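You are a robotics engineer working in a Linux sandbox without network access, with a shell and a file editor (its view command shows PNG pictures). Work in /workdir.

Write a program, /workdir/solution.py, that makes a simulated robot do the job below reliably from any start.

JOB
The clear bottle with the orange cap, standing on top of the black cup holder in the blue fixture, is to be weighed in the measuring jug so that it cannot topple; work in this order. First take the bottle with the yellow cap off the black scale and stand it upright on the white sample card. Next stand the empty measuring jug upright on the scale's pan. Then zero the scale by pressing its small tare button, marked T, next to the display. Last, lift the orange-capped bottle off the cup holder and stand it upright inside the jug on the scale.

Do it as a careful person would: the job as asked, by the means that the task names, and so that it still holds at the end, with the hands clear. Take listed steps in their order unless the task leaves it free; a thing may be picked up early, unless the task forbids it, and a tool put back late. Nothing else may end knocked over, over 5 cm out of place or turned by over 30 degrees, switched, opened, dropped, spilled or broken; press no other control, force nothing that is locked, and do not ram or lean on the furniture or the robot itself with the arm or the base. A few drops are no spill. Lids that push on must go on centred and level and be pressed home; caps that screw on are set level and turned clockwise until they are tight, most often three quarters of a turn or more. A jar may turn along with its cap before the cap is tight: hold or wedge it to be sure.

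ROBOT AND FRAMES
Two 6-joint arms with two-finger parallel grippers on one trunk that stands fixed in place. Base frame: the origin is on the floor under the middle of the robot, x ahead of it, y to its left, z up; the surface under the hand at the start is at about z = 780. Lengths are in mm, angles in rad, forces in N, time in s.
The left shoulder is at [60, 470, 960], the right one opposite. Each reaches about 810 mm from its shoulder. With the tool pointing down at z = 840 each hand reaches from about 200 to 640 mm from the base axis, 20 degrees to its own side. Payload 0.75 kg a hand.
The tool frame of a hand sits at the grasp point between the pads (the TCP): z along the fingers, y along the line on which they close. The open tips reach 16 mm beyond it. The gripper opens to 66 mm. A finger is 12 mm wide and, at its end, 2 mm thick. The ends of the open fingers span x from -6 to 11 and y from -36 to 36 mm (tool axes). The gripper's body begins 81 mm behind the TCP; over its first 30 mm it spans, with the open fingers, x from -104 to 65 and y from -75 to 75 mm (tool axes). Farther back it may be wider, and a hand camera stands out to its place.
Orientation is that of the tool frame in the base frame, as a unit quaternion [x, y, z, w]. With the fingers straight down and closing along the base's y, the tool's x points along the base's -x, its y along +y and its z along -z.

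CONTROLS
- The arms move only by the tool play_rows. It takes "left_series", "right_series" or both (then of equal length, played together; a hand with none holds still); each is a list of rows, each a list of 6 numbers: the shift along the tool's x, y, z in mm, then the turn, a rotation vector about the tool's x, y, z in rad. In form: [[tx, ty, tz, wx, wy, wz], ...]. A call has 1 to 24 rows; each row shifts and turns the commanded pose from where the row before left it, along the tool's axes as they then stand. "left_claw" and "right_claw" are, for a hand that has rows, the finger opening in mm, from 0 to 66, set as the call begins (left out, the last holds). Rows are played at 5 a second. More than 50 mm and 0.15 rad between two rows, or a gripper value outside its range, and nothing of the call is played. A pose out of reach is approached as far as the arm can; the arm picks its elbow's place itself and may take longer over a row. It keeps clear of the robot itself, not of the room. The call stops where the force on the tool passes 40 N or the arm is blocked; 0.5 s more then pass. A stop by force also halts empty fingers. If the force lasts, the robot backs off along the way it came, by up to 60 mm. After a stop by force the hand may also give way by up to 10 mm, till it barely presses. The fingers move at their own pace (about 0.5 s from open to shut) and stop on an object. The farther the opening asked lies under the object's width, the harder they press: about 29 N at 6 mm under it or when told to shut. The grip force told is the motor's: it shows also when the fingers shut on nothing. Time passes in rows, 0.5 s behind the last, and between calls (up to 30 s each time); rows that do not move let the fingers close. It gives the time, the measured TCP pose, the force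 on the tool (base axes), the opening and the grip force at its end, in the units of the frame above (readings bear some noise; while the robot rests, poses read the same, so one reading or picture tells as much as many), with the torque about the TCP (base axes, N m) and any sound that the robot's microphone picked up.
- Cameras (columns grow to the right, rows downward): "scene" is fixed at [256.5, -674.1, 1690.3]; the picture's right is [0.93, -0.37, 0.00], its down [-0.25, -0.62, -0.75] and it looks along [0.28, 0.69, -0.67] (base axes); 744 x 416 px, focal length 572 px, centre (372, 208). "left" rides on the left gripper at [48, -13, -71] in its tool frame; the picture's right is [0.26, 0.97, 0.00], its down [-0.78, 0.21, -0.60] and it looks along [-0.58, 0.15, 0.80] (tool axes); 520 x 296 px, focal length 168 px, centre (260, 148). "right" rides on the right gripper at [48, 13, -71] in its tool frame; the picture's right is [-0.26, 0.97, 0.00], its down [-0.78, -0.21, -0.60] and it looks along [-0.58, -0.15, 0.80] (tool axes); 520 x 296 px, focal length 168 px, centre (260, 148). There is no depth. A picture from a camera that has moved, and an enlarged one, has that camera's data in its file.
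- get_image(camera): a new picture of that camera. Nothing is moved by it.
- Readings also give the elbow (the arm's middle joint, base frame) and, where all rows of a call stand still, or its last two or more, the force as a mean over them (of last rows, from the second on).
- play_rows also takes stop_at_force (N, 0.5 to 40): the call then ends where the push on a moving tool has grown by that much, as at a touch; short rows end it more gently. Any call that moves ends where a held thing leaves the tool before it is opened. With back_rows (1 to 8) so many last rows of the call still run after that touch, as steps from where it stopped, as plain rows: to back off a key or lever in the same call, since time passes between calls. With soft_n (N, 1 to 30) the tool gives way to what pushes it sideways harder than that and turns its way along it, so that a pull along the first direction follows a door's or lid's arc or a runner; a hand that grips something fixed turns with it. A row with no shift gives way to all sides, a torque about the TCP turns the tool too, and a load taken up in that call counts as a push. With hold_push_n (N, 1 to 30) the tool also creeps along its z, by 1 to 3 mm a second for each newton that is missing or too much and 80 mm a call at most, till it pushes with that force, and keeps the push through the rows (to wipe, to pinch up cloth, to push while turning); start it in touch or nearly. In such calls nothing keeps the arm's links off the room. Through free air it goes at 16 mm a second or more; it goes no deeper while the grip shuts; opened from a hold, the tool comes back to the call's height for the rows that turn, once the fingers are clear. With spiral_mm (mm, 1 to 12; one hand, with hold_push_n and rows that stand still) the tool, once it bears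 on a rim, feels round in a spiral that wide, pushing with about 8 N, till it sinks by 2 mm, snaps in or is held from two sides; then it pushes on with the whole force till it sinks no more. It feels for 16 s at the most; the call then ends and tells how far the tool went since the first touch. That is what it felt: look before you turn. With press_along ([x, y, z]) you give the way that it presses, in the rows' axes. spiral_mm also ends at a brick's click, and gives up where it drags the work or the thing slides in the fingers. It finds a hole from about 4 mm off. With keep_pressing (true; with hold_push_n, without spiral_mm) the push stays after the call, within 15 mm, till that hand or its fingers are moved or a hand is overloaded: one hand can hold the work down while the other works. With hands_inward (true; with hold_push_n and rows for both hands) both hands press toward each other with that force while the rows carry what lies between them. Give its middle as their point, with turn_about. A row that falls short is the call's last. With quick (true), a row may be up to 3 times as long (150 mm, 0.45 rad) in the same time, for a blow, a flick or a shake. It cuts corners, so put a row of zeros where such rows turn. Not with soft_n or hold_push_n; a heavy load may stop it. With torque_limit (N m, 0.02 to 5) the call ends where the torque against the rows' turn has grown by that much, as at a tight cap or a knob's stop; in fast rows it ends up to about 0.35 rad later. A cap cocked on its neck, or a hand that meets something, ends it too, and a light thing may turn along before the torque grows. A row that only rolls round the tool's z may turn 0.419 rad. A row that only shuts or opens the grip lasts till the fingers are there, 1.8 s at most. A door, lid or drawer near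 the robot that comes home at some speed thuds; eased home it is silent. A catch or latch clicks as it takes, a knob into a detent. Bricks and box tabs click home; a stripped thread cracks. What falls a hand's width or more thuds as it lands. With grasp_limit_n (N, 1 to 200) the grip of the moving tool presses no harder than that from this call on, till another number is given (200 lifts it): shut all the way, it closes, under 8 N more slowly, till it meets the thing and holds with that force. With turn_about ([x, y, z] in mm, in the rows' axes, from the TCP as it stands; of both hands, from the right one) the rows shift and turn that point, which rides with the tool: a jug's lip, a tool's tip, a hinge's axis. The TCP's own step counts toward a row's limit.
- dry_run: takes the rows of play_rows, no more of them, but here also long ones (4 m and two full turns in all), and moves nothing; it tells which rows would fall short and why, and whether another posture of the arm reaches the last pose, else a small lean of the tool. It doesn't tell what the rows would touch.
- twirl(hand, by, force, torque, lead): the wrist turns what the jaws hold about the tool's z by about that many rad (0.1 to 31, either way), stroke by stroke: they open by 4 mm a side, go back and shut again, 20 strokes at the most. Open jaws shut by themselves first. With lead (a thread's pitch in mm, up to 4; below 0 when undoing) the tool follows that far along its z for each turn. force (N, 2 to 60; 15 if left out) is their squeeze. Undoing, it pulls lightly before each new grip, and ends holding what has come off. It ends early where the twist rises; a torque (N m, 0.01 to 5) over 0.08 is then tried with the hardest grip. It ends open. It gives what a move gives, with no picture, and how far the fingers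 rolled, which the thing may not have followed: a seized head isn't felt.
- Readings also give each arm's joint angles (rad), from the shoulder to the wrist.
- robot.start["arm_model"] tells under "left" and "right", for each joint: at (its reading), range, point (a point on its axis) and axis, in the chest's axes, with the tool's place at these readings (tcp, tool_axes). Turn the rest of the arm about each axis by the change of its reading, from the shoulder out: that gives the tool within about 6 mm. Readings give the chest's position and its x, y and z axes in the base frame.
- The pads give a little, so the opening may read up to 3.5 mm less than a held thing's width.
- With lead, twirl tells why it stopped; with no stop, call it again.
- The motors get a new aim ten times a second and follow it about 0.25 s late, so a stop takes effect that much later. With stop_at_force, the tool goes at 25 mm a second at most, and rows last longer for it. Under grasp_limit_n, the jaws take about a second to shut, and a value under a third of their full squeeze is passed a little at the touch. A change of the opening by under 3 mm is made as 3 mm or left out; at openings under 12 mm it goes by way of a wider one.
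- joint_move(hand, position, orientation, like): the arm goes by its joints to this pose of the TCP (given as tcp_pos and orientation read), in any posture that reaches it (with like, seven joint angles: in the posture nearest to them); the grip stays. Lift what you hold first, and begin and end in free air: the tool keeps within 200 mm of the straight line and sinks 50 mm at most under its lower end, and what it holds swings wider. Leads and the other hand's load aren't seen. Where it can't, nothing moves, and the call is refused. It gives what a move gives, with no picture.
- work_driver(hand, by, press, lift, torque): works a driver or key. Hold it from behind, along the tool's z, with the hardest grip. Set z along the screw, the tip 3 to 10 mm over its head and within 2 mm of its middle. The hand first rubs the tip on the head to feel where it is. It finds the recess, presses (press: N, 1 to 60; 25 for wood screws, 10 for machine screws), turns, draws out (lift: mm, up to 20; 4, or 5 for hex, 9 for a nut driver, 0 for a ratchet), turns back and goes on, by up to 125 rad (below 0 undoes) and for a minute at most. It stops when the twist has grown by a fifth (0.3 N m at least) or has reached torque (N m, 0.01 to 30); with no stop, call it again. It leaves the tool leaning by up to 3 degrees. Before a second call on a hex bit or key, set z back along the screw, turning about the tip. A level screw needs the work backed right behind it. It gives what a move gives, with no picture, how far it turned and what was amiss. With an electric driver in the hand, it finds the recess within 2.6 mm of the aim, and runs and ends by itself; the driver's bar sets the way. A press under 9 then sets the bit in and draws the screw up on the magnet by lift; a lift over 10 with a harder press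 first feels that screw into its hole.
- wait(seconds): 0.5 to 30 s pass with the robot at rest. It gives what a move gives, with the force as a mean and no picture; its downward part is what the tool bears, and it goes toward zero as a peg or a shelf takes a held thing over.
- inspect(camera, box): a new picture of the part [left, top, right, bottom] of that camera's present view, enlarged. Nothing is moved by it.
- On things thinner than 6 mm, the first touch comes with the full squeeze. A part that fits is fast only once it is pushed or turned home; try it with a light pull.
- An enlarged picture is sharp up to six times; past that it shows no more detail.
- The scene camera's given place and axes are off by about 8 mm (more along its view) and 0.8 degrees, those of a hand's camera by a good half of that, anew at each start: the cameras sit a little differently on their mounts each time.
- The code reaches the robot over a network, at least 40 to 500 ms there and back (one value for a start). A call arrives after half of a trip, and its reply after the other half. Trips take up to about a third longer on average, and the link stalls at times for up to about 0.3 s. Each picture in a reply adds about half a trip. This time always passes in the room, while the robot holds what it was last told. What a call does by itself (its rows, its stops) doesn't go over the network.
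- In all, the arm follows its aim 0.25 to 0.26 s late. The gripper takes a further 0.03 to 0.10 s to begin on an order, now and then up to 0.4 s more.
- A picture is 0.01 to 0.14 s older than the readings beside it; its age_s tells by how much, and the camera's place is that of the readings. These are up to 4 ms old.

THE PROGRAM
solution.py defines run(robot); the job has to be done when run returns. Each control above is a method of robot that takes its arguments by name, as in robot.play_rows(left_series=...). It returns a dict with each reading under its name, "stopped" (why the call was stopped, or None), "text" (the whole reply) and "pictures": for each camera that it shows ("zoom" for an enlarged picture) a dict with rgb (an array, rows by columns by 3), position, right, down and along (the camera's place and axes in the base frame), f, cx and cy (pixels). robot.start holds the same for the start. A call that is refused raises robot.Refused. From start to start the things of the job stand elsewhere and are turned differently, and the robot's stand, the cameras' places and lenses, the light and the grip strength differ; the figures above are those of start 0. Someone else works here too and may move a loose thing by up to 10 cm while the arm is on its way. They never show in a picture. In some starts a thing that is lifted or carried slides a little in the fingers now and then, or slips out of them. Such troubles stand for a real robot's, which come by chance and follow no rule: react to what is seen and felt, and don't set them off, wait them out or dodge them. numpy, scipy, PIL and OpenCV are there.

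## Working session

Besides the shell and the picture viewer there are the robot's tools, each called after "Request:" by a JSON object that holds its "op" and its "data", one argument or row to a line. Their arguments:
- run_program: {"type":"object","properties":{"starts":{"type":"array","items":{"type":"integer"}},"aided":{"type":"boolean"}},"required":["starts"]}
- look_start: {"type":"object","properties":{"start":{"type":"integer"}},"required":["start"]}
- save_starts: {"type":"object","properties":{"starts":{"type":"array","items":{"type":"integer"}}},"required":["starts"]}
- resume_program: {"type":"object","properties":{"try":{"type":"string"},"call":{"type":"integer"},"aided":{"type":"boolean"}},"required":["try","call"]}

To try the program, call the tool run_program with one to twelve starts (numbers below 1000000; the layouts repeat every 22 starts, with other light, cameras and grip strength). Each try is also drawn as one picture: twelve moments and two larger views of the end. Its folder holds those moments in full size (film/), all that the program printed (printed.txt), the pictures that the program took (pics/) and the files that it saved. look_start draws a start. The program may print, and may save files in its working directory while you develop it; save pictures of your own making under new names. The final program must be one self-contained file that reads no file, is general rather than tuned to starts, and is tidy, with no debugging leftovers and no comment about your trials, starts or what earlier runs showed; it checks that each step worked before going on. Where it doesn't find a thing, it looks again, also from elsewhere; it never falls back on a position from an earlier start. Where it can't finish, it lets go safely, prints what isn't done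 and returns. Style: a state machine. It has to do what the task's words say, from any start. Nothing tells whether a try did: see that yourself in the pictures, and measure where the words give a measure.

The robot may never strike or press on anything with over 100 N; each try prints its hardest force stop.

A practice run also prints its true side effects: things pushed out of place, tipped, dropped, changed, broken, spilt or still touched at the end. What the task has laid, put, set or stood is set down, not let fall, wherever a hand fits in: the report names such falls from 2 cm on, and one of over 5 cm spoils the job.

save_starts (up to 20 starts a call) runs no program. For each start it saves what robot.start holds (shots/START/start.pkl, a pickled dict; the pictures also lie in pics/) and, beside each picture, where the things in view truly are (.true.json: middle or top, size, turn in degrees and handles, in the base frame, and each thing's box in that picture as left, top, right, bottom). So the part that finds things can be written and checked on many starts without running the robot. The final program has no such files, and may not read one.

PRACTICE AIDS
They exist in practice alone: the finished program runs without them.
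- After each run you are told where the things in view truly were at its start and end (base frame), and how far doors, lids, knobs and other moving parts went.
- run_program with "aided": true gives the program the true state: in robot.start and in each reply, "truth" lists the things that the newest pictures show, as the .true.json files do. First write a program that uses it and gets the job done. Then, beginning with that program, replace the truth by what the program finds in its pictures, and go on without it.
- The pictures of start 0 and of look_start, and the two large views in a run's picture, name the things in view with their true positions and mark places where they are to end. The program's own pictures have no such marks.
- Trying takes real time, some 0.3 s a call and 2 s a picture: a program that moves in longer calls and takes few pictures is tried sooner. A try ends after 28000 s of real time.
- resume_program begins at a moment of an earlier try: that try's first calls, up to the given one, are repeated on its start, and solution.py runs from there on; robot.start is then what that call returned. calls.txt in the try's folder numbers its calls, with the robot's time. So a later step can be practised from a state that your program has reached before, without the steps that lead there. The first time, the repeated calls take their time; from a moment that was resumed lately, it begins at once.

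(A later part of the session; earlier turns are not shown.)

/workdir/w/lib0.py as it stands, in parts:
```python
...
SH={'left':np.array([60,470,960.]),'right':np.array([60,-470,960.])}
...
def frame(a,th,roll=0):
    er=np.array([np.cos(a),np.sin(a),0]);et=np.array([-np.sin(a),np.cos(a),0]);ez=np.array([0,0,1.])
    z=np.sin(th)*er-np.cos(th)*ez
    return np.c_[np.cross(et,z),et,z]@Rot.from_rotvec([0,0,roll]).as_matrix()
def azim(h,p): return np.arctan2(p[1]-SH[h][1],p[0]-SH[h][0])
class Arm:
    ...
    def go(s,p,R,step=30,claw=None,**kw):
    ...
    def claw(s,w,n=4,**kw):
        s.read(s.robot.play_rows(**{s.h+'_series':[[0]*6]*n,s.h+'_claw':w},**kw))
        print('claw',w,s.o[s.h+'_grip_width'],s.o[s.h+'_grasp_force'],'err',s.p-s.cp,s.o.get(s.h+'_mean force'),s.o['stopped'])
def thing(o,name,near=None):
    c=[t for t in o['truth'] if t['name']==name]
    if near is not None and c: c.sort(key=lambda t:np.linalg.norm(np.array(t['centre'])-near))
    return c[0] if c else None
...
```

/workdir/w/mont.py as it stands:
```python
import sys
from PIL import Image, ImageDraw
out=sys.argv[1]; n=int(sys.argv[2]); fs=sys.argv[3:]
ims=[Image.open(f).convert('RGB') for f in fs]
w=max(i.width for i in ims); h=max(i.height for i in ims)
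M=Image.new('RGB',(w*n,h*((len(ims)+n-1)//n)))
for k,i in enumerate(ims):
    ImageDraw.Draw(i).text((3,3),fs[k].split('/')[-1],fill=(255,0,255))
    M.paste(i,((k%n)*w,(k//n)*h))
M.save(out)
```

Request:
{"op": "run_program", "data": {
  "starts": [23,3],
  "aided": true
}}

```text
start 23: the program ran to its end; ended at 48 s after 55 calls; force stops 0; side effects: spare is still touched; picture: runs/004_start23/film.png
truly, at the start (base frame, mm): spare bottle with the yellow cap middle [398.0, -79.0, 893.0], turned -90.0 degrees; test card top [702.0, 154.0, 782.0], turned 50.0 degrees; measuring jug middle [404.0, 172.0, 852.0], turned -23.0 degrees; bench scale pan top [398.0, -79.0, 798.0], turned -90.0 degrees; bench scale tare button middle [294.0, -134.0, 799.0], slid to -0.0 (shut 0.0, open 2.0); plastic bottle middle [749.0, -339.0, 1111.0], turned -122.0 degrees; clamp lever middle [624.0, -345.0, 954.0], turned to 0.0 degrees (shut 0.0, open 75.0); bottle cap middle [650.0, 611.0, 1000.0], turned -60.0 degrees; front hold-down finger middle [696.0, -370.0, 1019.0], turned to 0.0 degrees (shut 0.0, open 80.0); bottle cap middle [398.0, -79.0, 983.0], turned -90.0 degrees; black star knob middle [669.0, -326.0, 960.0], turned to 0.0 degrees (shut 0.0, open 270.0); hex key middle [520.0, -560.0, 782.0], turned -70.0 degrees
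truly, at the end (base frame, mm): spare bottle with the yellow cap middle [379.0, -9.0, 909.0], turned -89.0 degrees; test card top [702.0, 154.0, 782.0], turned 50.0 degrees; measuring jug middle [404.0, 172.0, 852.0], turned -23.0 degrees; bench scale pan top [398.0, -79.0, 798.0], turned -90.0 degrees; bench scale tare button middle [294.0, -134.0, 799.0], slid to -0.0 (shut 0.0, open 2.0); plastic bottle middle [749.0, -339.0, 1111.0], turned -122.0 degrees; bottle cap middle [370.0, 5.0, 997.0], turned -89.0 degrees; bench scale middle [380.0, -79.0, 789.0], turned -90.0 degrees; clamp lever middle [624.0, -345.0, 954.0], turned to 0.0 degrees (shut 0.0, open 75.0); test card middle [702.0, 154.0, 781.0], turned 54.0 degrees; front hold-down finger middle [696.0, -370.0, 1019.0], turned to 0.0 degrees (shut 0.0, open 80.0); black star knob middle [669.0, -326.0, 960.0], turned to 0.0 degrees (shut 0.0, open 270.0); hex key middle [520.0, -560.0, 782.0], turned -70.0 degrees
truly, parts that move: bench scale tare button slides from 0 (shut) to 2 (open) mm: -0 at the start, -0 to -0 on the way, -0 at the end; clamp lever turns from 0 (shut) to 75 (open) degrees: 0 at the start, 0 to 0 on the way, 0 at the end; front hold-down finger turns from 0 (shut) to 80 (open) degrees: 0 at the start, 0 to 0 on the way, 0 at the end; black star knob turns from 0 (shut) to 270 (open) degrees: 0 at the start, 0 to 0 on the way, 0 at the end; front probe tip slides from 0 (shut) to 4 (open) mm: 3.2 at the start, 3.2 to 3.2 on the way, 3.2 at the end
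1.004, 0.501, 0.0, 1.293, -0.033, 0.585, 0.03]
left t 35.7 cmd [ 398.  -79. 1011.] err [  2.7  21.4 -27.5] rot [ 1.  -0.2  1.8] F [7.6, -13.9, 8.1] w 39.1 32.8 q [1.004, 0.501, 0.0, 1.3, -0.033, 0.569, 0.03]
left t 36.5 cmd [ 398.  -79. 1007.] err [  3.1  21.2 -23.7] rot [ 0.6 -0.5  1.7] F [7.5, -11.4, 9.1] w 39.1 32.8 q [1.004, 0.499, 0.0, 1.306, -0.035, 0.557, 0.03]
left t 37.2 cmd [ 398.  -79. 1003.] err [  3.2  20.9 -19.7] rot [ 0.1 -0.7  1.7] F [7.9, -11.9, 9.8] w 39.1 33.5 q [1.004, 0.497, 0.0, 1.312, -0.035, 0.543, 0.031]
left t 38.0 cmd [398. -79. 999.] err [  3.4  20.4 -15.8] rot [-0.3 -1.   1.7] F [7.3, -11.6, 11.4] w 39.1 32.5 q [1.004, 0.497, 0.0, 1.318, -0.035, 0.531, 0.031]
left t 38.8 cmd [398. -79. 995.] err [  3.2  20.5 -11.8] rot [-0.5 -1.1  1.7] F [6.8, -11.0, 12.6] w 39.1 32.7 q [1.004, 0.494, 0.0, 1.326, -0.037, 0.517, 0.031]
left t 39.6 cmd [398. -79. 991.] err [ 3.4 20.2 -7.9] rot [-0.9 -1.4  1.6] F [6.2, -11.0, 14.6] w 39.1 32.7 q [1.004, 0.492, 0.0, 1.333, -0.037, 0.504, 0.031]
left t 40.4 cmd [398. -79. 987.] err [ 3.8 19.4 -3.8] rot [-1.3 -1.6  1.6] F [5.4, -8.4, 16.1] w 39.1 32.9 q [1.004, 0.492, 0.0, 1.337, -0.038, 0.494, 0.033]
left t 41.1 cmd [398. -79. 983.] err [ 3.9 19.2  0.2] rot [-1.7 -1.9  1.7] F [5.3, -8.6, 17.1] w 39.1 33.5 q [1.004, 0.49, 0.0, 1.344, -0.038, 0.482, 0.033]
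left t 41.9 cmd [398. -79. 979.] err [ 4.1 18.9  4.1] rot [-2.  -2.1  1.6] F [5.1, -9.4, 17.9] w 39.1 33.4 q [1.004, 0.49, 0.0, 1.349, -0.038, 0.469, 0.033]
left t 42.7 cmd [398. -79. 975.] err [ 4.3 18.5  8.1] rot [-2.4 -2.5  1.6] F [5.7, -8.7, 20.6] w 39.1 32.8 q [1.004, 0.489, 0.0, 1.354, -0.04, 0.456, 0.033]
left t 43.5 cmd [398. -79. 971.] err [ 4.6 17.9 12. ] rot [-2.8 -2.6  1.6] F [4.6, -8.8, 21.1] w 39.1 33.4 q [1.004, 0.489, 0.0, 1.358, -0.04, 0.445, 0.035]
left t 44.3 cmd [398. -79. 967.] err [ 4.9 17.4 16. ] rot [-3.  -2.7  1.6] F [2.4, -5.1, 21.5] w 39.1 32.9 q [1.004, 0.489, 0.0, 1.361, -0.04, 0.436, 0.035]
   cap-tcp [7.1 5.6 1. ] tool [-0.1  9.  -1.2] axis [ 2. -1. 90.] 2 -88.0 readaxis [-4.4  6.1 89.7]
claw 66 66.0 0.2 err [ 5.3 17.6 16.6] [-1.12, 2.76, -1.47] None
   cap-tcp [ 1.7  8.4 -0.6] tool [ 4.5  6.  -4.1] axis [ 0.  0. 90.] 0 -88.0 readaxis [-5.1  6.  89.7]
left t 47.5 cmd [ 368.3  -30.8 1023.6] err [ -0.8  23.3 -44.5] rot [-2.4 -2.6  1.4] F [8.8, -13.5, -3.7] w 66.0 0.0 q [1.007, 0.29, 0.0, 1.688, -0.07, 0.321, 0.061]
   cap-tcp [ 3.5 12.5 17.9] tool [ -7.6  10.  -18.2] axis [-9. 14. 88.] 11 -89.0 readaxis [-4.2  5.2 89.7]

start 3: the program ran to its end; ended at 58 s after 55 calls; force stops 0; side effects: none; picture: runs/004_start3/film.png
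truly, at the start (base frame, mm): spare bottle with the yellow cap middle [398.0, -160.0, 893.0], turned -90.0 degrees; test card top [653.0, 239.0, 782.0], turned 48.0 degrees; measuring jug middle [320.0, 103.0, 852.0], turned -20.0 degrees; bench scale pan top [398.0, -160.0, 798.0], turned -90.0 degrees; bench scale tare button middle [294.0, -215.0, 799.0], slid to -0.0 (shut 0.0, open 2.0); plastic bottle middle [779.0, -402.0, 1111.0], turned -66.0 degrees; bottle cap middle [398.0, -160.0, 983.0], turned -90.0 degrees; bottle cap middle [650.0, 530.0, 1000.0], turned -60.0 degrees; clamp lever middle [624.0, -395.0, 954.0], turned to 0.0 degrees (shut 0.0, open 75.0); front hold-down finger middle [696.0, -420.0, 1019.0], turned to 0.0 degrees (shut 0.0, open 80.0); black star knob middle [669.0, -376.0, 960.0], turned to 0.0 degrees (shut 0.0, open 270.0); tall bottle middle [650.0, 530.0, 893.0], turned -60.0 degrees
truly, at the end (base frame, mm): spare bottle with the yellow cap middle [389.0, -197.0, 893.0], turned -93.0 degrees; test card top [653.0, 239.0, 782.0], turned 48.0 degrees; measuring jug middle [320.0, 103.0, 852.0], turned -20.0 degrees; bench scale pan top [398.0, -160.0, 798.0], turned -90.0 degrees; bench scale tare button middle [294.0, -215.0, 799.0], slid to -0.0 (shut 0.0, open 2.0); plastic bottle middle [779.0, -402.0, 1111.0], turned -66.0 degrees; bottle cap middle [389.0, -197.0, 983.0], turned -93.0 degrees; bench scale middle [380.0, -160.0, 789.0], turned -90.0 degrees; clamp lever middle [624.0, -395.0, 954.0], turned to 0.0 degrees (shut 0.0, open 75.0); brass thumb screw middle [636.0, -402.0, 921.0], turned to 0.0 degrees (shut 0.0, open 360.0); black star knob middle [669.0, -376.0, 960.0], turned to 0.0 degrees (shut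 0.0, open 270.0); bottle cap middle [650.0, 530.0, 1000.0], turned -60.0 degrees; front hold-down finger middle [696.0, -420.0, 1019.0], turned to 0.0 degrees (shut 0.0, open 80.0); tall bottle middle [650.0, 530.0, 893.0], turned -60.0 degrees
truly, parts that move: bench scale tare button slides from 0 (shut) to 2 (open) mm: -0 at the start, -0 to -0 on the way, -0 at the end; clamp lever turns from 0 (shut) to 75 (open) degrees: 0 at the start, 0 to 0 on the way, 0 at the end; front hold-down finger turns from 0 (shut) to 80 (open) degrees: 0 at the start, 0 to 0 on the way, 0 at the end; black star knob turns from 0 (shut) to 270 (open) degrees: 0 at the start, 0 to 0 on the way, 0 at the end; front probe tip slides from 0 (shut) to 4 (open) mm: 3.2 at the start, 3.2 to 3.2 on the way, 3.2 at the end; brass thumb screw turns from 0 (shut) to 360 (open) degrees: 0 at the start, 0 to 0 on the way, 0 at the end; rear hold-down finger turns from 0 (shut) to 80 (open) degrees: -0 at the start, -0 to -0 on the way, -0 at the end
49]
right t 42.5 cmd [ 398. -160. 1011.] err [ -9.4 -38.    2.2] rot [-0.3 -0.4 -3.4] F [1.1, 1.6, 6.7] w 39.6 32.7 q [0.7, -0.175, 0.0, 2.126, -0.049, 0.405, 0.051]
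right t 43.4 cmd [ 398. -160. 1007.] err [ -9.6 -38.2   2.1] rot [-0.4 -0.3 -3.4] F [1.0, 1.0, 6.7] w 39.6 33.0 q [0.7, -0.169, 0.0, 2.135, -0.051, 0.393, 0.052]
right t 44.4 cmd [ 398. -160. 1003.] err [ -9.  -37.9   1.9] rot [-0.4 -0.3 -3.4] F [1.4, 2.4, 8.2] w 39.6 32.9 q [0.7, -0.162, 0.0, 2.142, -0.051, 0.377, 0.052]
right t 45.4 cmd [ 398. -160.  999.] err [ -9.1 -37.9   2.8] rot [-0.4 -0.3 -3.4] F [0.7, 1.0, 6.1] w 39.6 33.4 q [0.7, -0.157, 0.0, 2.149, -0.052, 0.365, 0.054]
right t 46.4 cmd [ 398. -160.  995.] err [ -8.8 -38.    2.7] rot [-0.3 -0.4 -3.4] F [2.0, 0.8, 7.8] w 39.6 33.1 q [0.7, -0.15, 0.0, 2.157, -0.054, 0.349, 0.056]
right t 47.4 cmd [ 398. -160.  991.] err [ -8.9 -38.2   1.7] rot [-0.4 -0.3 -3.4] F [1.6, 1.0, 7.0] w 39.6 32.9 q [0.7, -0.143, 0.0, 2.168, -0.056, 0.333, 0.059]
right t 48.3 cmd [ 398. -160.  987.] err [ -9.  -37.9   2.1] rot [-0.4 -0.3 -3.4] F [1.5, 1.1, 7.6] w 39.6 33.1 q [0.7, -0.138, 0.0, 2.175, -0.058, 0.321, 0.061]
right t 49.3 cmd [ 398. -160.  983.] err [ -8.4 -37.4   2.8] rot [-0.4 -0.3 -3.4] F [1.8, 1.6, 7.3] w 39.6 33.0 q [0.7, -0.131, 0.0, 2.18, -0.058, 0.307, 0.059]
right t 50.2 cmd [ 398. -160.  979.] err [ -8.  -37.2   4.9] rot [-0.1 -0.5 -3.6] F [1.0, 0.6, 9.2] w 39.6 32.6 q [0.698, -0.127, 0.0, 2.185, -0.063, 0.293, 0.065]
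right t 51.2 cmd [ 398. -160.  975.] err [ -7.  -37.    8.9] rot [ 0.4 -0.9 -3.8] F [1.0, -0.2, 12.1] w 39.6 32.5 q [0.698, -0.126, 0.0, 2.19, -0.072, 0.276, 0.08]
right t 52.1 cmd [ 398. -160.  971.] err [ -6.5 -36.2  12.5] rot [ 0.8 -1.4 -3.7] F [0.7, 0.9, 14.5] w 39.6 32.7 q [0.698, -0.124, 0.0, 2.197, -0.072, 0.257, 0.08]
right t 53.1 cmd [ 398. -160.  967.] err [ -5.7 -35.3  16.8] rot [ 1.2 -1.8 -3.6] F [-1.1, 1.0, 16.8] w 39.6 33.2 q [0.698, -0.124, 0.0, 2.201, -0.072, 0.241, 0.079]
   cap-tcp [-2.3  1.3 -0.8] tool [ 1.2  2.5 -0.2] axis [ 0.  2. 89.] 1 -93.0 readaxis [-3.3 -3.  89.9]
claw 66 65.7 0.0 err [ -8.1 -37.8   3.3] [0.77, 1.74, 7.31] None
   cap-tcp [-0.9  0.8 12.7] tool [-8.9  1.1 -9.1] axis [ 0.  0. 90.] 0 -93.0 readaxis [-1.3 -1.2 90. ]
right t 57.0 cmd [ 356.3 -198.2 1023.6] err [ -7.8 -34.9  -5.7] rot [-0.8  0.1 -3.9] F [9.8, 9.0, 1.5] w 65.7 0.2 q [0.7, -0.356, 0.0, 2.271, -0.051, 0.454, 0.056]
   cap-tcp [ 40.5  36.1 -34.9] tool [-14.3   3.2  62.8] axis [ 0.  0. 90.] 0 -93.0 readaxis [-0.2 -0.  90. ]
```

```bash
cd /workdir/runs; head -34 004_start23/printed.txt; echo; head -34 004_start3/printed.txt
```

```text
left t 4.0 cmd [ 353.5   -6.7 1097.9] err [-0.8  3.9 -6.9] rot [1.3 0.3 0.1] F [-7.7, 12.1, -4.6] w 66.0 0.1 q [1.019, 0.201, 0.0, 1.393, -0.01, 0.785, 0.003]
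left t 5.3 cmd [ 375.8  -42.9 1025.4] err [-1.2  4.1 -6.6] rot [ 1.3  0.4 -0.2] F [-8.6, 13.6, -2.1] w 66.0 0.1 q [1.019, 0.375, 0.0, 1.377, -0.007, 0.628, -0.002]
claw 66 66.0 0.1 err [-0.8  3.1 -6.5] [-7.38, 12.35, -1.43] None
claw 66 66.0 0.0 err [-0.7  2.9 -6.3] [-6.75, 10.96, -1.11] None
left t 9.0 cmd [ 376.4  -45.7 1031.8] err [ 0.3  2.9 -6.2] rot [ 1.  -0.  -0.1] F [-8.9, 15.5, -5.6] w 66.0 0.1 q [1.019, 0.382, 0.0, 1.347, -0.007, 0.642, -0.002]
left t 9.8 cmd [ 375.5  -45.8 1031.6] err [ 0.7  2.6 -5.8] rot [ 1.  -0.  -0.1] F [-7.9, 15.0, -4.0] w 66.0 0.1 q [1.021, 0.382, 0.0, 1.346, -0.009, 0.642, 0.0]
left t 11.2 cmd [397.7 -81.9 989.2] err [-0.1  4.4 -7.5] rot [ 1.3  0.4 -0.2] F [-9.4, 16.8, -1.2] w 66.0 0.0 q [1.019, 0.562, 0.0, 1.196, -0.009, 0.623, 0.0]
left t 12.0 cmd [398.1 -83.4 990.5] err [ 1.2  3.  -6.9] rot [ 1.   0.1 -0.1] F [-10.2, 17.9, -2.5] w 66.0 0.1 q [1.021, 0.572, 0.0, 1.178, -0.009, 0.623, 0.0]
claw 0 39.1 33.1 err [ 1.3  2.8 -6.9] [-6.12, 11.68, -0.44] None
   cap-tcp [6.6 6.6 0.4] tool [ 1.3  9.1 -1.7] axis [ 2.  1. 90.] 1 -90.0 readaxis [-0. -0. 90.]
left t 15.3 cmd [ 398.1  -83.4 1030.5] err [  0.8   1.2 -17.9] rot [ 1.9  0.6 -0. ] F [-6.6, 11.4, -7.2] w 39.1 33.6 q [1.023, 0.571, 0.0, 1.072, -0.012, 0.747, 0.005]
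   cap-tcp [6.1 6.2 0.4] tool [ 1.3  8.4 -1.7] axis [ 3.  0. 89.] 2 -90.0 readaxis [ 1.  -1.4 90. ]
left t 17.1 cmd [ 398.1  -83.4 1170.5] err [  0.6  -0.3 -28.2] rot [ 1.   0.1 -0.1] F [-3.3, 7.4, -1.9] w 39.1 33.1 q [1.025, 0.784, 0.0, 0.243, -0.009, 1.349, -0.002]
   cap-tcp [ 4.3  7.7 -0.3] tool [ 3.4  7.7 -2.7] axis [ 1.  1. 90.] 1 -91.0 readaxis [ 0.1 -0.1 90. ]
left t 19.5 cmd [ 349.3  125.3 1150. ] err [  0.8  -3.8 -29.9] rot [ 1.7  0.5 -0.4] F [8.5, -10.8, 5.9] w 39.1 33.5 q [0.881, -0.143, 0.0, 1.714, -0.012, 0.813, 0.0]
   cap-tcp [ 3.9  6.5 -1.1] tool [ 2.7  7.1 -0.9] axis [ 2.  1. 89.] 1 -82.0 readaxis [ 0.5 -1.2 90. ]
left t 21.4 cmd [ 449.7  245.  1150. ] err [ -3.2  -0.5 -23.3] rot [ 0.7  0.4 -0.4] F [-8.8, 3.8, -8.1] w 39.1 32.6 q [0.531, -0.169, 0.0, 1.726, -0.009, 0.812, 0.0]
   cap-tcp [ 3.5  4.5 -0.7] tool [-0.   5.6  1. ] axis [ 1.  2. 90.] 2 -62.0 readaxis [-0.2  0.3 90. ]
left t 23.1 cmd [ 579.6  170.  1150. ] err [ -2.9   2.1 -23.8] rot [ 0.7  0.6 -0. ] F [-14.8, 9.8, -9.6] w 39.1 33.1 q [0.525, 0.36, 0.0, 1.047, -0.007, 0.963, 0.0]
   cap-tcp [ 4.3  3.9 -0.2] tool [-1.1  5.5  1.4] axis [ 1.  2. 90.] 2 -62.0 readaxis [ 0.1  0.3 90. ]
left t 24.9 cmd [ 580.9   32.9 1150. ] err [ -0.7  29.8 -27.9] rot [0.9 0.6 2. ] F [-8.5, 6.6, -3.1] w 39.1 32.8 q [0.667, 0.81, 0.0, 0.265, -0.007, 1.3, 0.0]
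   cap-tcp [ 1.8  7.3 -9.1] tool [8.6 6.8 4.5] axis [ 3.  1. 89.] 2 -70.0 readaxis [ 0.4 -0.  90. ]
left t 27.6 cmd [ 349.3  125.3 1200. ] err [ -0.1  17.5 -29.6] rot [1.1 0.4 2.1] F [8.5, -9.1, 6.2] w 39.1 32.7 q [0.855, -0.188, 0.0, 1.597, -0.021, 0.969, 0.019]
   cap-tcp [ 3.8  5.2 -1.4] tool [1.9 6.3 0.1] axis [ 2.  1. 89.] 2 -80.0 readaxis [ 0.4 -0.2 90. ]
left t 30.0 cmd [ 497.1  -50.9 1150. ] err [  0.8  26.8 -23. ] rot [ 0.4 -0.2  2. ] F [-11.3, 13.9, -8.0] w 39.1 33.1 q [0.85, 0.764, 0.0, 0.346, -0.016, 1.25, 0.007]
   cap-tcp [  4.1   6.1 -19. ] tool [14.7  7.  12.2] axis [ 3. -1. 90.] 2 -80.0 readaxis [-0.6  0.9 90. ]
left t 31.5 cmd [ 398.  -79. 1163.] err [  6.5  17.  -43.1] rot [2.3 0.7 1.8] F [16.2, -24.1, 9.1] w 39.1 32.7 q [1.002, 0.564, 0.0, 0.719, -0.023, 1.114, 0.014]
   cap-tcp [5.5 6.  0.1] tool [ 1.4  7.9 -1.4] axis [ 3. -1. 90.] 2 -89.0 readaxis [ 1.1 -2.  90. ]
left t 33.2 cmd [ 398.  -79. 1023.] err [  2.   22.7 -36. ] rot [1.9 0.5 1.7] F [8.1, -12.4, 2.7] w 39.1 33.0 q [1.004, 0.501, 0.0, 1.278, -0.031, 0.609, 0.028]
   cap-tcp [6.  6.3 0. ] tool [ 1.5  8.5 -1.3] axis [ 2.  0. 90.] 2 -88.0 readaxis [ 0.7 -1.4 90. ]
left t 34.1 cmd [ 398.  -79. 1019.] err [  1.9  22.7 -33.8] rot [1.6 0.2 1.8] F [5.8, -10.3, 2.8] w 39.1 33.4 q [1.004, 0.501, 0.0, 1.286, -0.033, 0.597, 0.03]
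left t 34.9 cmd [ 398.  -79. 1015.] err [  2.   22.5 -31.2] rot [1.4 0.2 1.8] F [5.5, -8.9, 3.3] w 39.1 32.6 q [1.004, 0.501, 0.0, 1.293, -0.033, 0.585, 0.03]
left t 35.7 cmd [ 398.  -79. 1011.] err [  2.7  21.4 -27.5] rot [ 1.  -0.2  1.8] F [7.6, -13.9, 8.1] w 39.1 32.8 q [1.004, 0.501, 0.0, 1.3, -0.033, 0.569, 0.03]
left t 36.5 cmd [ 398.  -79. 1007.] err [  3.1  21.2 -23.7] rot [ 0.6 -0.5  1.7] F [7.5, -11.4, 9.1] w 39.1 32.8 q [1.004, 0.499, 0.0, 1.306, -0.035, 0.557, 0.03]

right t 2.7 cmd [ 335.5 -217.4 1097.9] err [-1.3 -0.3  1.9] rot [-0.3 -0.3 -0.3] F [1.3, 1.2, 7.1] w 66.0 0.0 q [0.752, -0.421, 0.0, 2.047, -0.024, 0.73, 0.023]
right t 4.4 cmd [ 366.7 -188.7 1025.4] err [-2.   1.4  4.5] rot [-0.2 -0.4  0.3] F [1.5, 1.0, 7.3] w 66.0 0.1 q [0.752, -0.23, 0.0, 2.124, -0.019, 0.461, 0.016]
claw 66 66.0 0.1 err [-1.7  1.   2.7] [0.38, 0.96, 7.12] None
claw 66 66.0 0.1 err [-1.8  0.8  2.2] [-0.12, 0.45, 5.87] None
right t 8.9 cmd [ 368.6 -189.5 1023.3] err [-1.1  0.8  3.1] rot [-0.3 -0.5  0. ] F [-0.5, 1.8, 7.5] w 66.0 0.0 q [0.744, -0.223, 0.0, 2.128, -0.012, 0.449, 0.003]
right t 9.9 cmd [ 367.8 -189.4 1022.3] err [-0.2  0.7  3.7] rot [-0.3 -0.3  0.1] F [1.1, 1.9, 7.6] w 66.0 0.2 q [0.744, -0.222, 0.0, 2.129, -0.01, 0.449, 0.003]
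right t 11.7 cmd [ 399.1 -160.8  979.9] err [-3.7 -2.6 -3.1] rot [-0.8  0.3  0.2] F [-9.9, -7.9, -0.8] w 66.0 0.1 q [0.742, -0.03, 0.0, 2.093, -0.01, 0.309, 0.003]
right t 12.7 cmd [ 401.7 -157.4  986.1] err [-2.3 -2.6 -3.2] rot [-0.5 -0.1 -0.1] F [-9.1, -9.4, -3.5] w 66.0 0.1 q [0.742, -0.024, 0.0, 2.066, -0.017, 0.321, 0.01]
claw 0 39.6 33.0 err [-1.6 -2.2 -2.5] [-10.03, -9.03, -0.38] None
   cap-tcp [-2.1  0.6 -0.6] tool [ 1.2  1.9 -0.4] axis [ 0.  1. 89.] 0 -90.0 readaxis [ 0.  0. 90.]
right t 17.8 cmd [ 401.7 -157.4 1026.1] err [ -1.2  -1.9 -18.8] rot [-2.   1.6 -0.1] F [-1.0, 0.0, -10.7] w 39.6 32.8 q [0.744, -0.045, 0.0, 1.983, -0.017, 0.463, 0.012]
   cap-tcp [-2.5  0.3 -0.3] tool [ 1.4  1.9 -0.9] axis [ 3.  2. 89.] 2 -90.0 readaxis [ 2.2  1.8 90. ]
right t 19.9 cmd [ 401.7 -157.4 1166.1] err [  2.1   1.5 -14.9] rot [-1.7  1.2 -0.2] F [-1.4, -3.0, -9.3] w 39.6 33.5 q [0.745, -0.094, 0.0, 1.553, -0.014, 0.932, 0.009]
   cap-tcp [-4.8  0.9  0.8] tool [ 1.6  3.9 -2.6] axis [ 2.  2. 89.] 2 -89.0 readaxis [ 1.6  1.3 90. ]
right t 21.8 cmd [ 349.3 -125.3 1150. ] err [  2.9   3.4 -11.4] rot [-1.9  0.9 -0.1] F [10.4, 11.3, 7.9] w 39.6 33.4 q [0.878, -0.134, 0.0, 1.641, -0.016, 0.885, 0.007]
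   cap-tcp [-6.2  1.9  0.4] tool [ 1.5  6.  -2.1] axis [ 1.  2. 90.] 2 -82.0 readaxis [ 1.2  1.7 90. ]
right t 24.2 cmd [ 449.7 -245.  1150. ] err [-2.   1.9 -7. ] rot [-0.8  0.7  0.1] F [-8.0, -4.6, -8.9] w 39.6 33.0 q [0.532, -0.159, 0.0, 1.658, -0.01, 0.876, 0.009]
   cap-tcp [-3.7 -0.9 -1. ] tool [ 3.3  1.1 -1.8] axis [ 1.  0. 89.] 1 -101.0 readaxis [ 0.6  0.  90. ]
right t 26.4 cmd [ 579.6 -170.  1150. ] err [-3.2  0.2 -4.9] rot [-0.5  0.4 -0. ] F [-19.8, -11.1, -13.0] w 39.6 33.2 q [0.529, 0.38, 0.0, 0.948, -0.007, 1.04, 0.003]
   cap-tcp [-2.4 -0.2 -1.1] tool [ 2.3  1.  -0.7] axis [ 1.  0. 90.] 0 -101.0 readaxis [ 0.1 -0.4 90. ]
right t 28.4 cmd [ 580.9  -32.9 1150. ] err [  0.7 -48.4 -14.3] rot [-1.5  1.1 -3.7] F [-1.6, -1.4, -0.3] w 39.6 33.2 q [0.644, 0.791, 0.0, 0.246, -0.012, 1.351, 0.003]
   cap-tcp [-1.6  1.3 23.3] tool [-15.6   1.8 -17.4] axis [-3. -2. 89.] 2 -95.0 readaxis [ 1.4  1.  90. ]
right t 31.5 cmd [ 349.3 -125.3 1200. ] err [ -0.5 -30.7 -13.8] rot [-1.6  0.7 -3.5] F [8.5, 6.3, 2.9] w 39.6 32.7 q [0.84, -0.206, 0.0, 1.557, -0.03, 1.035, 0.028]
   cap-tcp [-6.8  1.  -3.2] tool [ 5.   5.6 -0.4] axis [ 1.  2. 90.] 2 -85.0 readaxis [ 1.   1.1 90. ]
right t 34.3 cmd [ 497.1   50.9 1150. ] err [  1.6 -42.1 -10.3] rot [-1.3  0.4 -3.5] F [-10.6, -10.2, -6.1] w 39.6 32.9 q [0.836, 0.771, 0.0, 0.274, -0.024, 1.333, 0.014]
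   cap-tcp [-2.7  2.2 24.3] tool [-16.6   3.2 -17.8] axis [-3. -3. 90.] 3 -84.0 readaxis [ 0.5  0.7 90. ]
right t 37.1 cmd [ 398. -160. 1163.] err [ -6.7 -32.5 -10.7] rot [-1.4  0.7 -3.4] F [8.6, 10.2, 7.8] w 39.6 33.2 q [0.709, -0.208, 0.0, 1.674, -0.033, 0.918, 0.031]
   cap-tcp [-5.3  0.5 -0.3] tool [ 2.9  3.7 -2.4] axis [ 1.  1. 89.] 1 -92.0 readaxis [ 0.8  0.9 90. ]
right t 39.2 cmd [ 398. -160. 1023.] err [ -9.2 -37.9   3.4] rot [-0.4 -0.3 -3.5] F [2.5, 0.8, 6.7] w 39.6 33.5 q [0.702, -0.188, 0.0, 2.093, -0.045, 0.454, 0.047]
   cap-tcp [-2.8  0.9 -1.4] tool [ 2.1  2.5 -0.2] axis [ 0.  0. 90.] 0 -93.0 readaxis [-0.9 -0.7 90. ]
right t 40.6 cmd [ 398. -160. 1019.] err [ -9.3 -37.8   2.1] rot [-0.4 -0.3 -3.4] F [1.8, 1.6, 7.3] w 39.6 33.2 q [0.702, -0.183, 0.0, 2.107, -0.045, 0.435, 0.047]
right t 41.5 cmd [ 398. -160. 1015.] err [ -9.5 -37.8   2.9] rot [-0.4 -0.3 -3.4] F [1.2, 0.3, 7.1] w 39.6 33.0 q [0.7, -0.18, 0.0, 2.115, -0.047, 0.422, 0.049]
right t 42.5 cmd [ 398. -160. 1011.] err [ -9.4 -38.    2.2] rot [-0.3 -0.4 -3.4] F [1.1, 1.6, 6.7] w 39.6 32.7 q [0.7, -0.175, 0.0, 2.126, -0.049, 0.405, 0.051]
right t 43.4 cmd [ 398. -160. 1007.] err [ -9.6 -38.2   2.1] rot [-0.4 -0.3 -3.4] F [1.0, 1.0, 6.7] w 39.6 33.0 q [0.7, -0.169, 0.0, 2.135, -0.051, 0.393, 0.052]
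```

```bash
cd /workdir; cat > w/camerr.py <<'E'
import pickle,json,numpy as np,sys
sys.path.insert(0,'w')
from lib0 import *
from scipy.optimize import least_squares
for i in range(40):
    s=pickle.load(open(f'shots/{i}/start.pkl','rb'))
    out=f'{i} '
    for c in ('scene','left','right'):
        p=s['pictures'][c];H,W=p['rgb'].shape[:2]
        D=[];E=[]
        for t in json.load(open(f'shots/{i}/pics/000_{c}.true.json'))['things']:
            if 'box' in t and 'centre' in t and t['name'] in('bottle cap','bench scale tare button','hex key','brass thumb screw','black star knob'):
                b=t['box']
                if b[0]<=0 or b[1]<=0 or b[2]>=W-1 or b[3]>=H-1: continue
                u=np.array([(b[0]+b[2])/2,(b[1]+b[3])/2])
                d=p['along']+(u[0]-p['cx'])/p['f']*p['right']+(u[1]-p['cy'])/p['f']*p['down'];d/=np.linalg.norm(d)
                e=np.array(t['centre'])-p['position'];e/=np.linalg.norm(e)
                D.append(d);E.append(e)
        if D: out+=f" {c} {[round(float(np.degrees(np.arccos(d@e))),1) for d,e in zip(D,E)]}"
    print(out)
E
python3 w/camerr.py | head -24; cd runs/004_start23/pics; ls *.png | tr '\n' ' '
```

```text
0  scene [0.8, 1.0, 1.4] left [1.2] right [2.4]
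1  scene [0.8, 1.0, 1.0] left [1.4] right [3.4, 4.4]
2  scene [0.9, 0.9] left [1.7] right [1.7, 1.7]
3  scene [0.7, 0.4] left [3.0] right [1.3, 2.4]
4  scene [0.1, 0.5, 0.2, 0.5] left [2.9] right [2.8]
5  scene [0.4, 0.3] left [3.0] right [2.8, 2.5]
6  scene [0.5, 0.6] left [1.0, 0.9] right [4.9]
7  scene [0.4, 0.3] left [1.1] right [1.2]
8  scene [0.3, 0.3, 0.3] left [2.3] right [1.2, 1.0]
9  scene [0.5, 0.5] left [7.4] right [1.4]
10  scene [0.9, 1.0, 1.3] left [1.3] right [0.9, 1.1]
11  scene [0.5, 0.0, 0.1, 0.3, 0.4] left [2.1] right [2.6]
12  scene [0.7, 0.6, 0.2] left [1.0] right [1.3, 0.6]
13  scene [1.0, 1.1] left [1.6] right [0.4]
14  scene [0.8, 1.0] left [0.8] right [1.4]
15  scene [0.8, 0.8] left [1.9] right [3.7, 4.3]
16  scene [0.7, 0.7] right [1.5]
17  scene [0.5, 0.6] left [2.7] right [2.5, 2.7]
18  scene [1.2, 1.5] left [2.7] right [1.3, 1.0, 1.5]
19  scene [0.5] left [3.9] right [2.9, 2.5]
20  scene [0.4, 0.6, 0.6] left [1.4] right [3.6]
21  scene [0.5, 0.5] left [3.6] right [3.4]
22  scene [1.0, 0.9, 1.2] left [1.6, 1.6] right [2.5]
23  scene [0.6, 0.6, 0.5] left [2.4] right [3.7, 4.3]
000_left.png 000_right.png 000_scene.png 002_left.png 005_left.png 013_left.png 014_zoom.png 016_scene.png 017_left.png 018_zoom.png 020_scene.png 022_scene.png 024_scene.png 026_scene.png 028_scene.png 030_scene.png 032_scene.png 034_scene.png 036_scene.png 038_scene.png 055_scene.png 057_scene.png 059_scene.png 
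```

```bash
cd /workdir/runs/004_start23/pics; python3 ../../../w/mont.py /workdir/w/a.png 2 002_left.png 005_left.png 013_left.png 017_left.png 014_zoom.png 018_zoom.png
```

```text
(no output)
```

View /workdir/w/a.png

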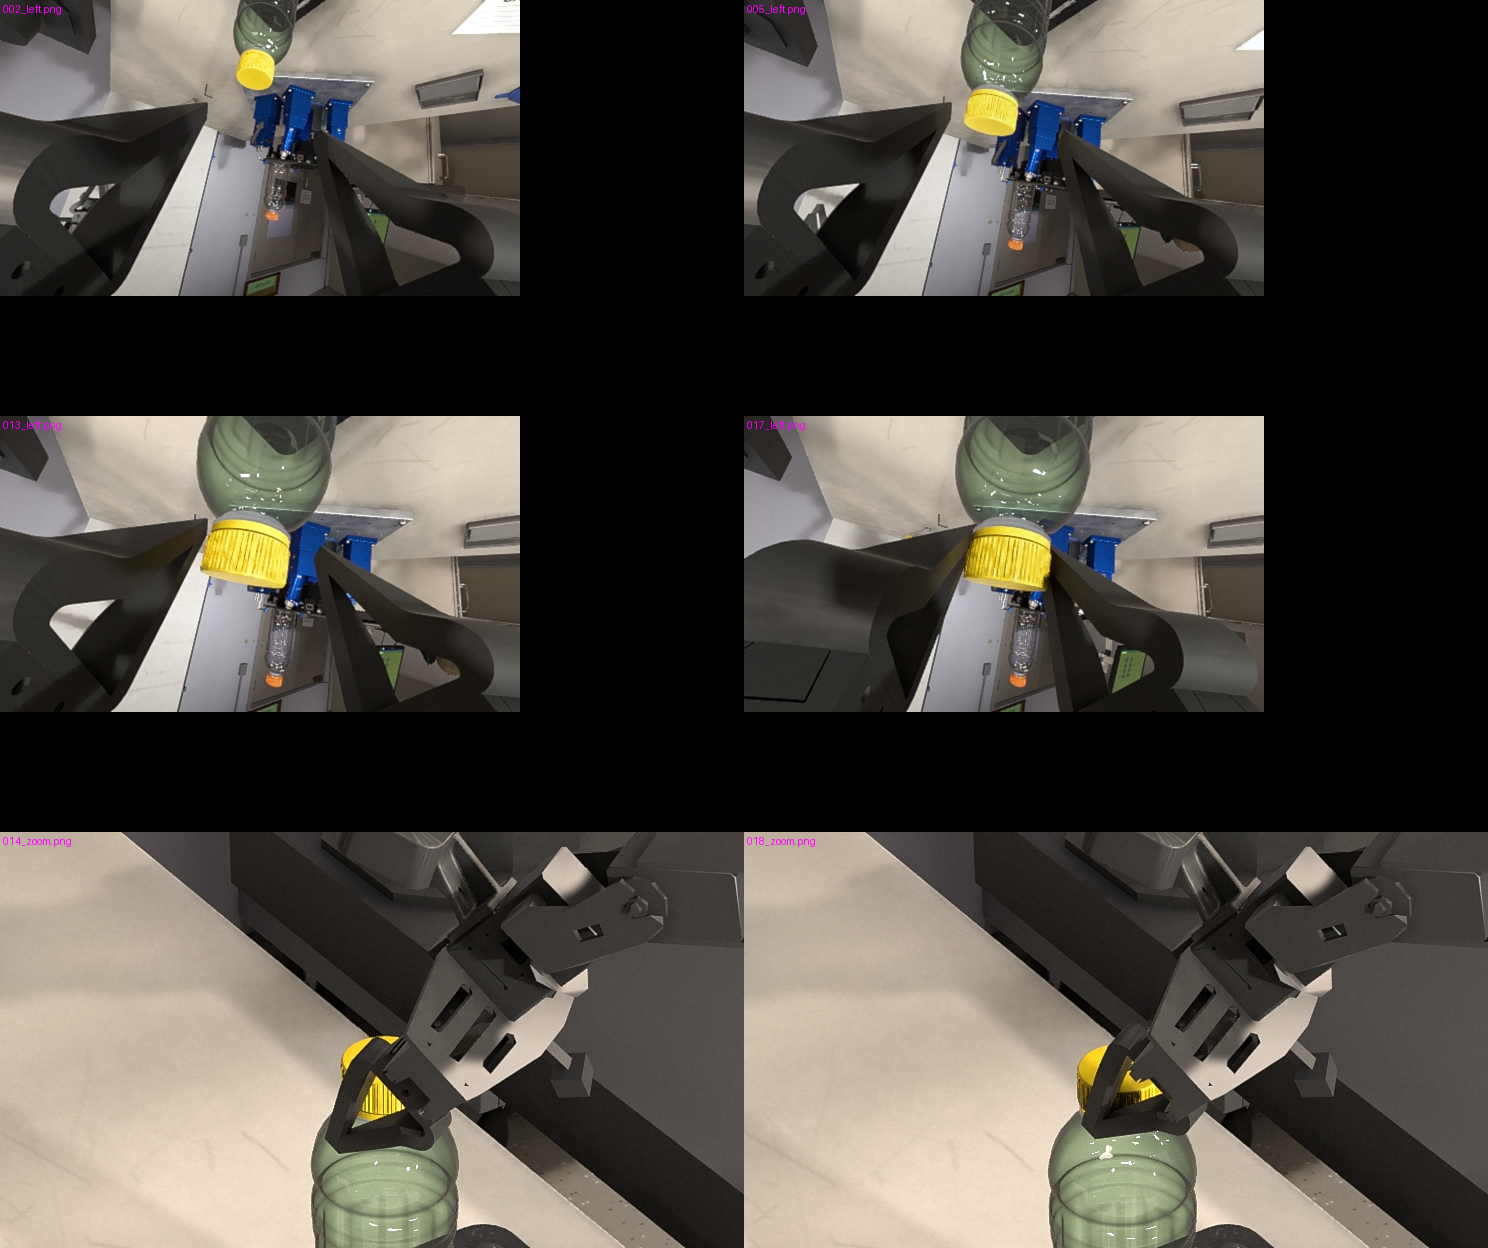

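```bash
cd /workdir; cat >> w/lib0.py <<'E'
UP,FORE,HAND,OFF=305.9,300.0,199.7,0.196
def Ry(a): c,s=np.cos(a),np.sin(a); return np.array([[c,0,s],[0,1,0],[-s,0,c]])
def Rz(a): c,s=np.cos(a),np.sin(a); return np.array([[c,-s,0],[s,c,0],[0,0,1]])
def qof(o,h):
    q=np.array(o[h+'_joint angles'])[[0,1,3,4,5,6]]
    return q*([-1,1,1,-1,1,-1] if h=='left' else 1)
def fk(h,q):
    A=Rz(q[0]);B=A@Ry(q[1]+q[2]);R=B@Rz(q[3])@Ry(q[4])@Rz(q[5])
    return SH[h]+UP*(A@Ry(q[1]+OFF))[:,2]+FORE*B[:,2]+HAND*R[:,2],R
def ik(h,p,R):
    w=p-HAND*R[:,2]-SH[h];d=np.linalg.norm(w)
    if d>UP+FORE-1: return None
    q0=np.arctan2(w[1],w[0])
    e=np.arccos((d*d-UP*UP-FORE*FORE)/(2*UP*FORE))
    q1=np.arctan2(np.hypot(w[0],w[1]),w[2])-np.arctan2(FORE*np.sin(e),UP+FORE*np.cos(e))-OFF
    M=(Rz(q0)@Ry(q1+e+OFF)).T@R
    s=1 if M[0,2]>=0 else -1
    q4=np.arctan2(s*M[1,2],s*M[0,2])
    N=Rz(q4).T@M
    q5=np.arctan2(N[0,2],N[2,2]);q6=np.arctan2(N[1,0],N[1,1])
    return np.array([q0,q1,e+OFF,q4,q5,q6])
E
cat w/lib0.py > solution.py; cat >> solution.py <<'E'
def run(robot):
    s=robot.start
    Y=np.array(thing(s,'spare bottle with the yellow cap')['centre'])+[0,0,90]
    h='left' if Y[1]>-100 else 'right'
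    A=Arm(robot,h)
    a=azim(h,Y);R=frame(a,np.radians(45))
    A.go(Y-R[:,2]*120+[0,0,30],R)
    A.go(Y-R[:,2]*40,R)
    A.go(A.cp+(Y-A.p),R,step=15)
    A.claw(0)
    log=[]
    robot.get_image(camera='scene')
    def rep():
        o=A.o
        b=thing(o,'spare bottle with the yellow cap');c=thing(o,'bottle cap',A.p)
        log.append(dict(h=h,cp=A.cp.copy(),cR=A.cR.copy(),p=A.p,R=A.R,q=qof(o,h),b=b,c=c,F=o[h+'_force'],T=o[h+'_torque']))
    A.go(A.cp+[0,0,40],R,step=15);rep()
    A.go(A.cp+[0,0,100],R);rep()
    sg=1 if h=='right' else -1
    rng=np.random.default_rng(1)
    A.go(SH[h]*[1,1,0]+[450*np.cos(a),450*np.sin(a),1180],R);rep()
    k=0
    while k<36:
        az=np.radians(rng.uniform(10,60))*sg;th=np.radians(rng.uniform(0,92));r=rng.uniform(350,640 if h=='left' else 520)
        p=SH[h]*[1,1,0]+[r*np.cos(az),r*np.sin(az),rng.uniform(1150,1230)]
        R=frame(az,th,rng.uniform(-.5,.5) if k>20 else 0)
        q=ik(h,p,R)
        if q is None or q[2]<.7 or q[4]>2.1: continue
        k+=1
        A.go(p,R);A.claw(0,2);rep()
        A.go(p+rng.normal(size=3)*8,R);rep()
    pickle.dump(log,open('log.pkl','wb'))
E
```

```text
(no output)
```

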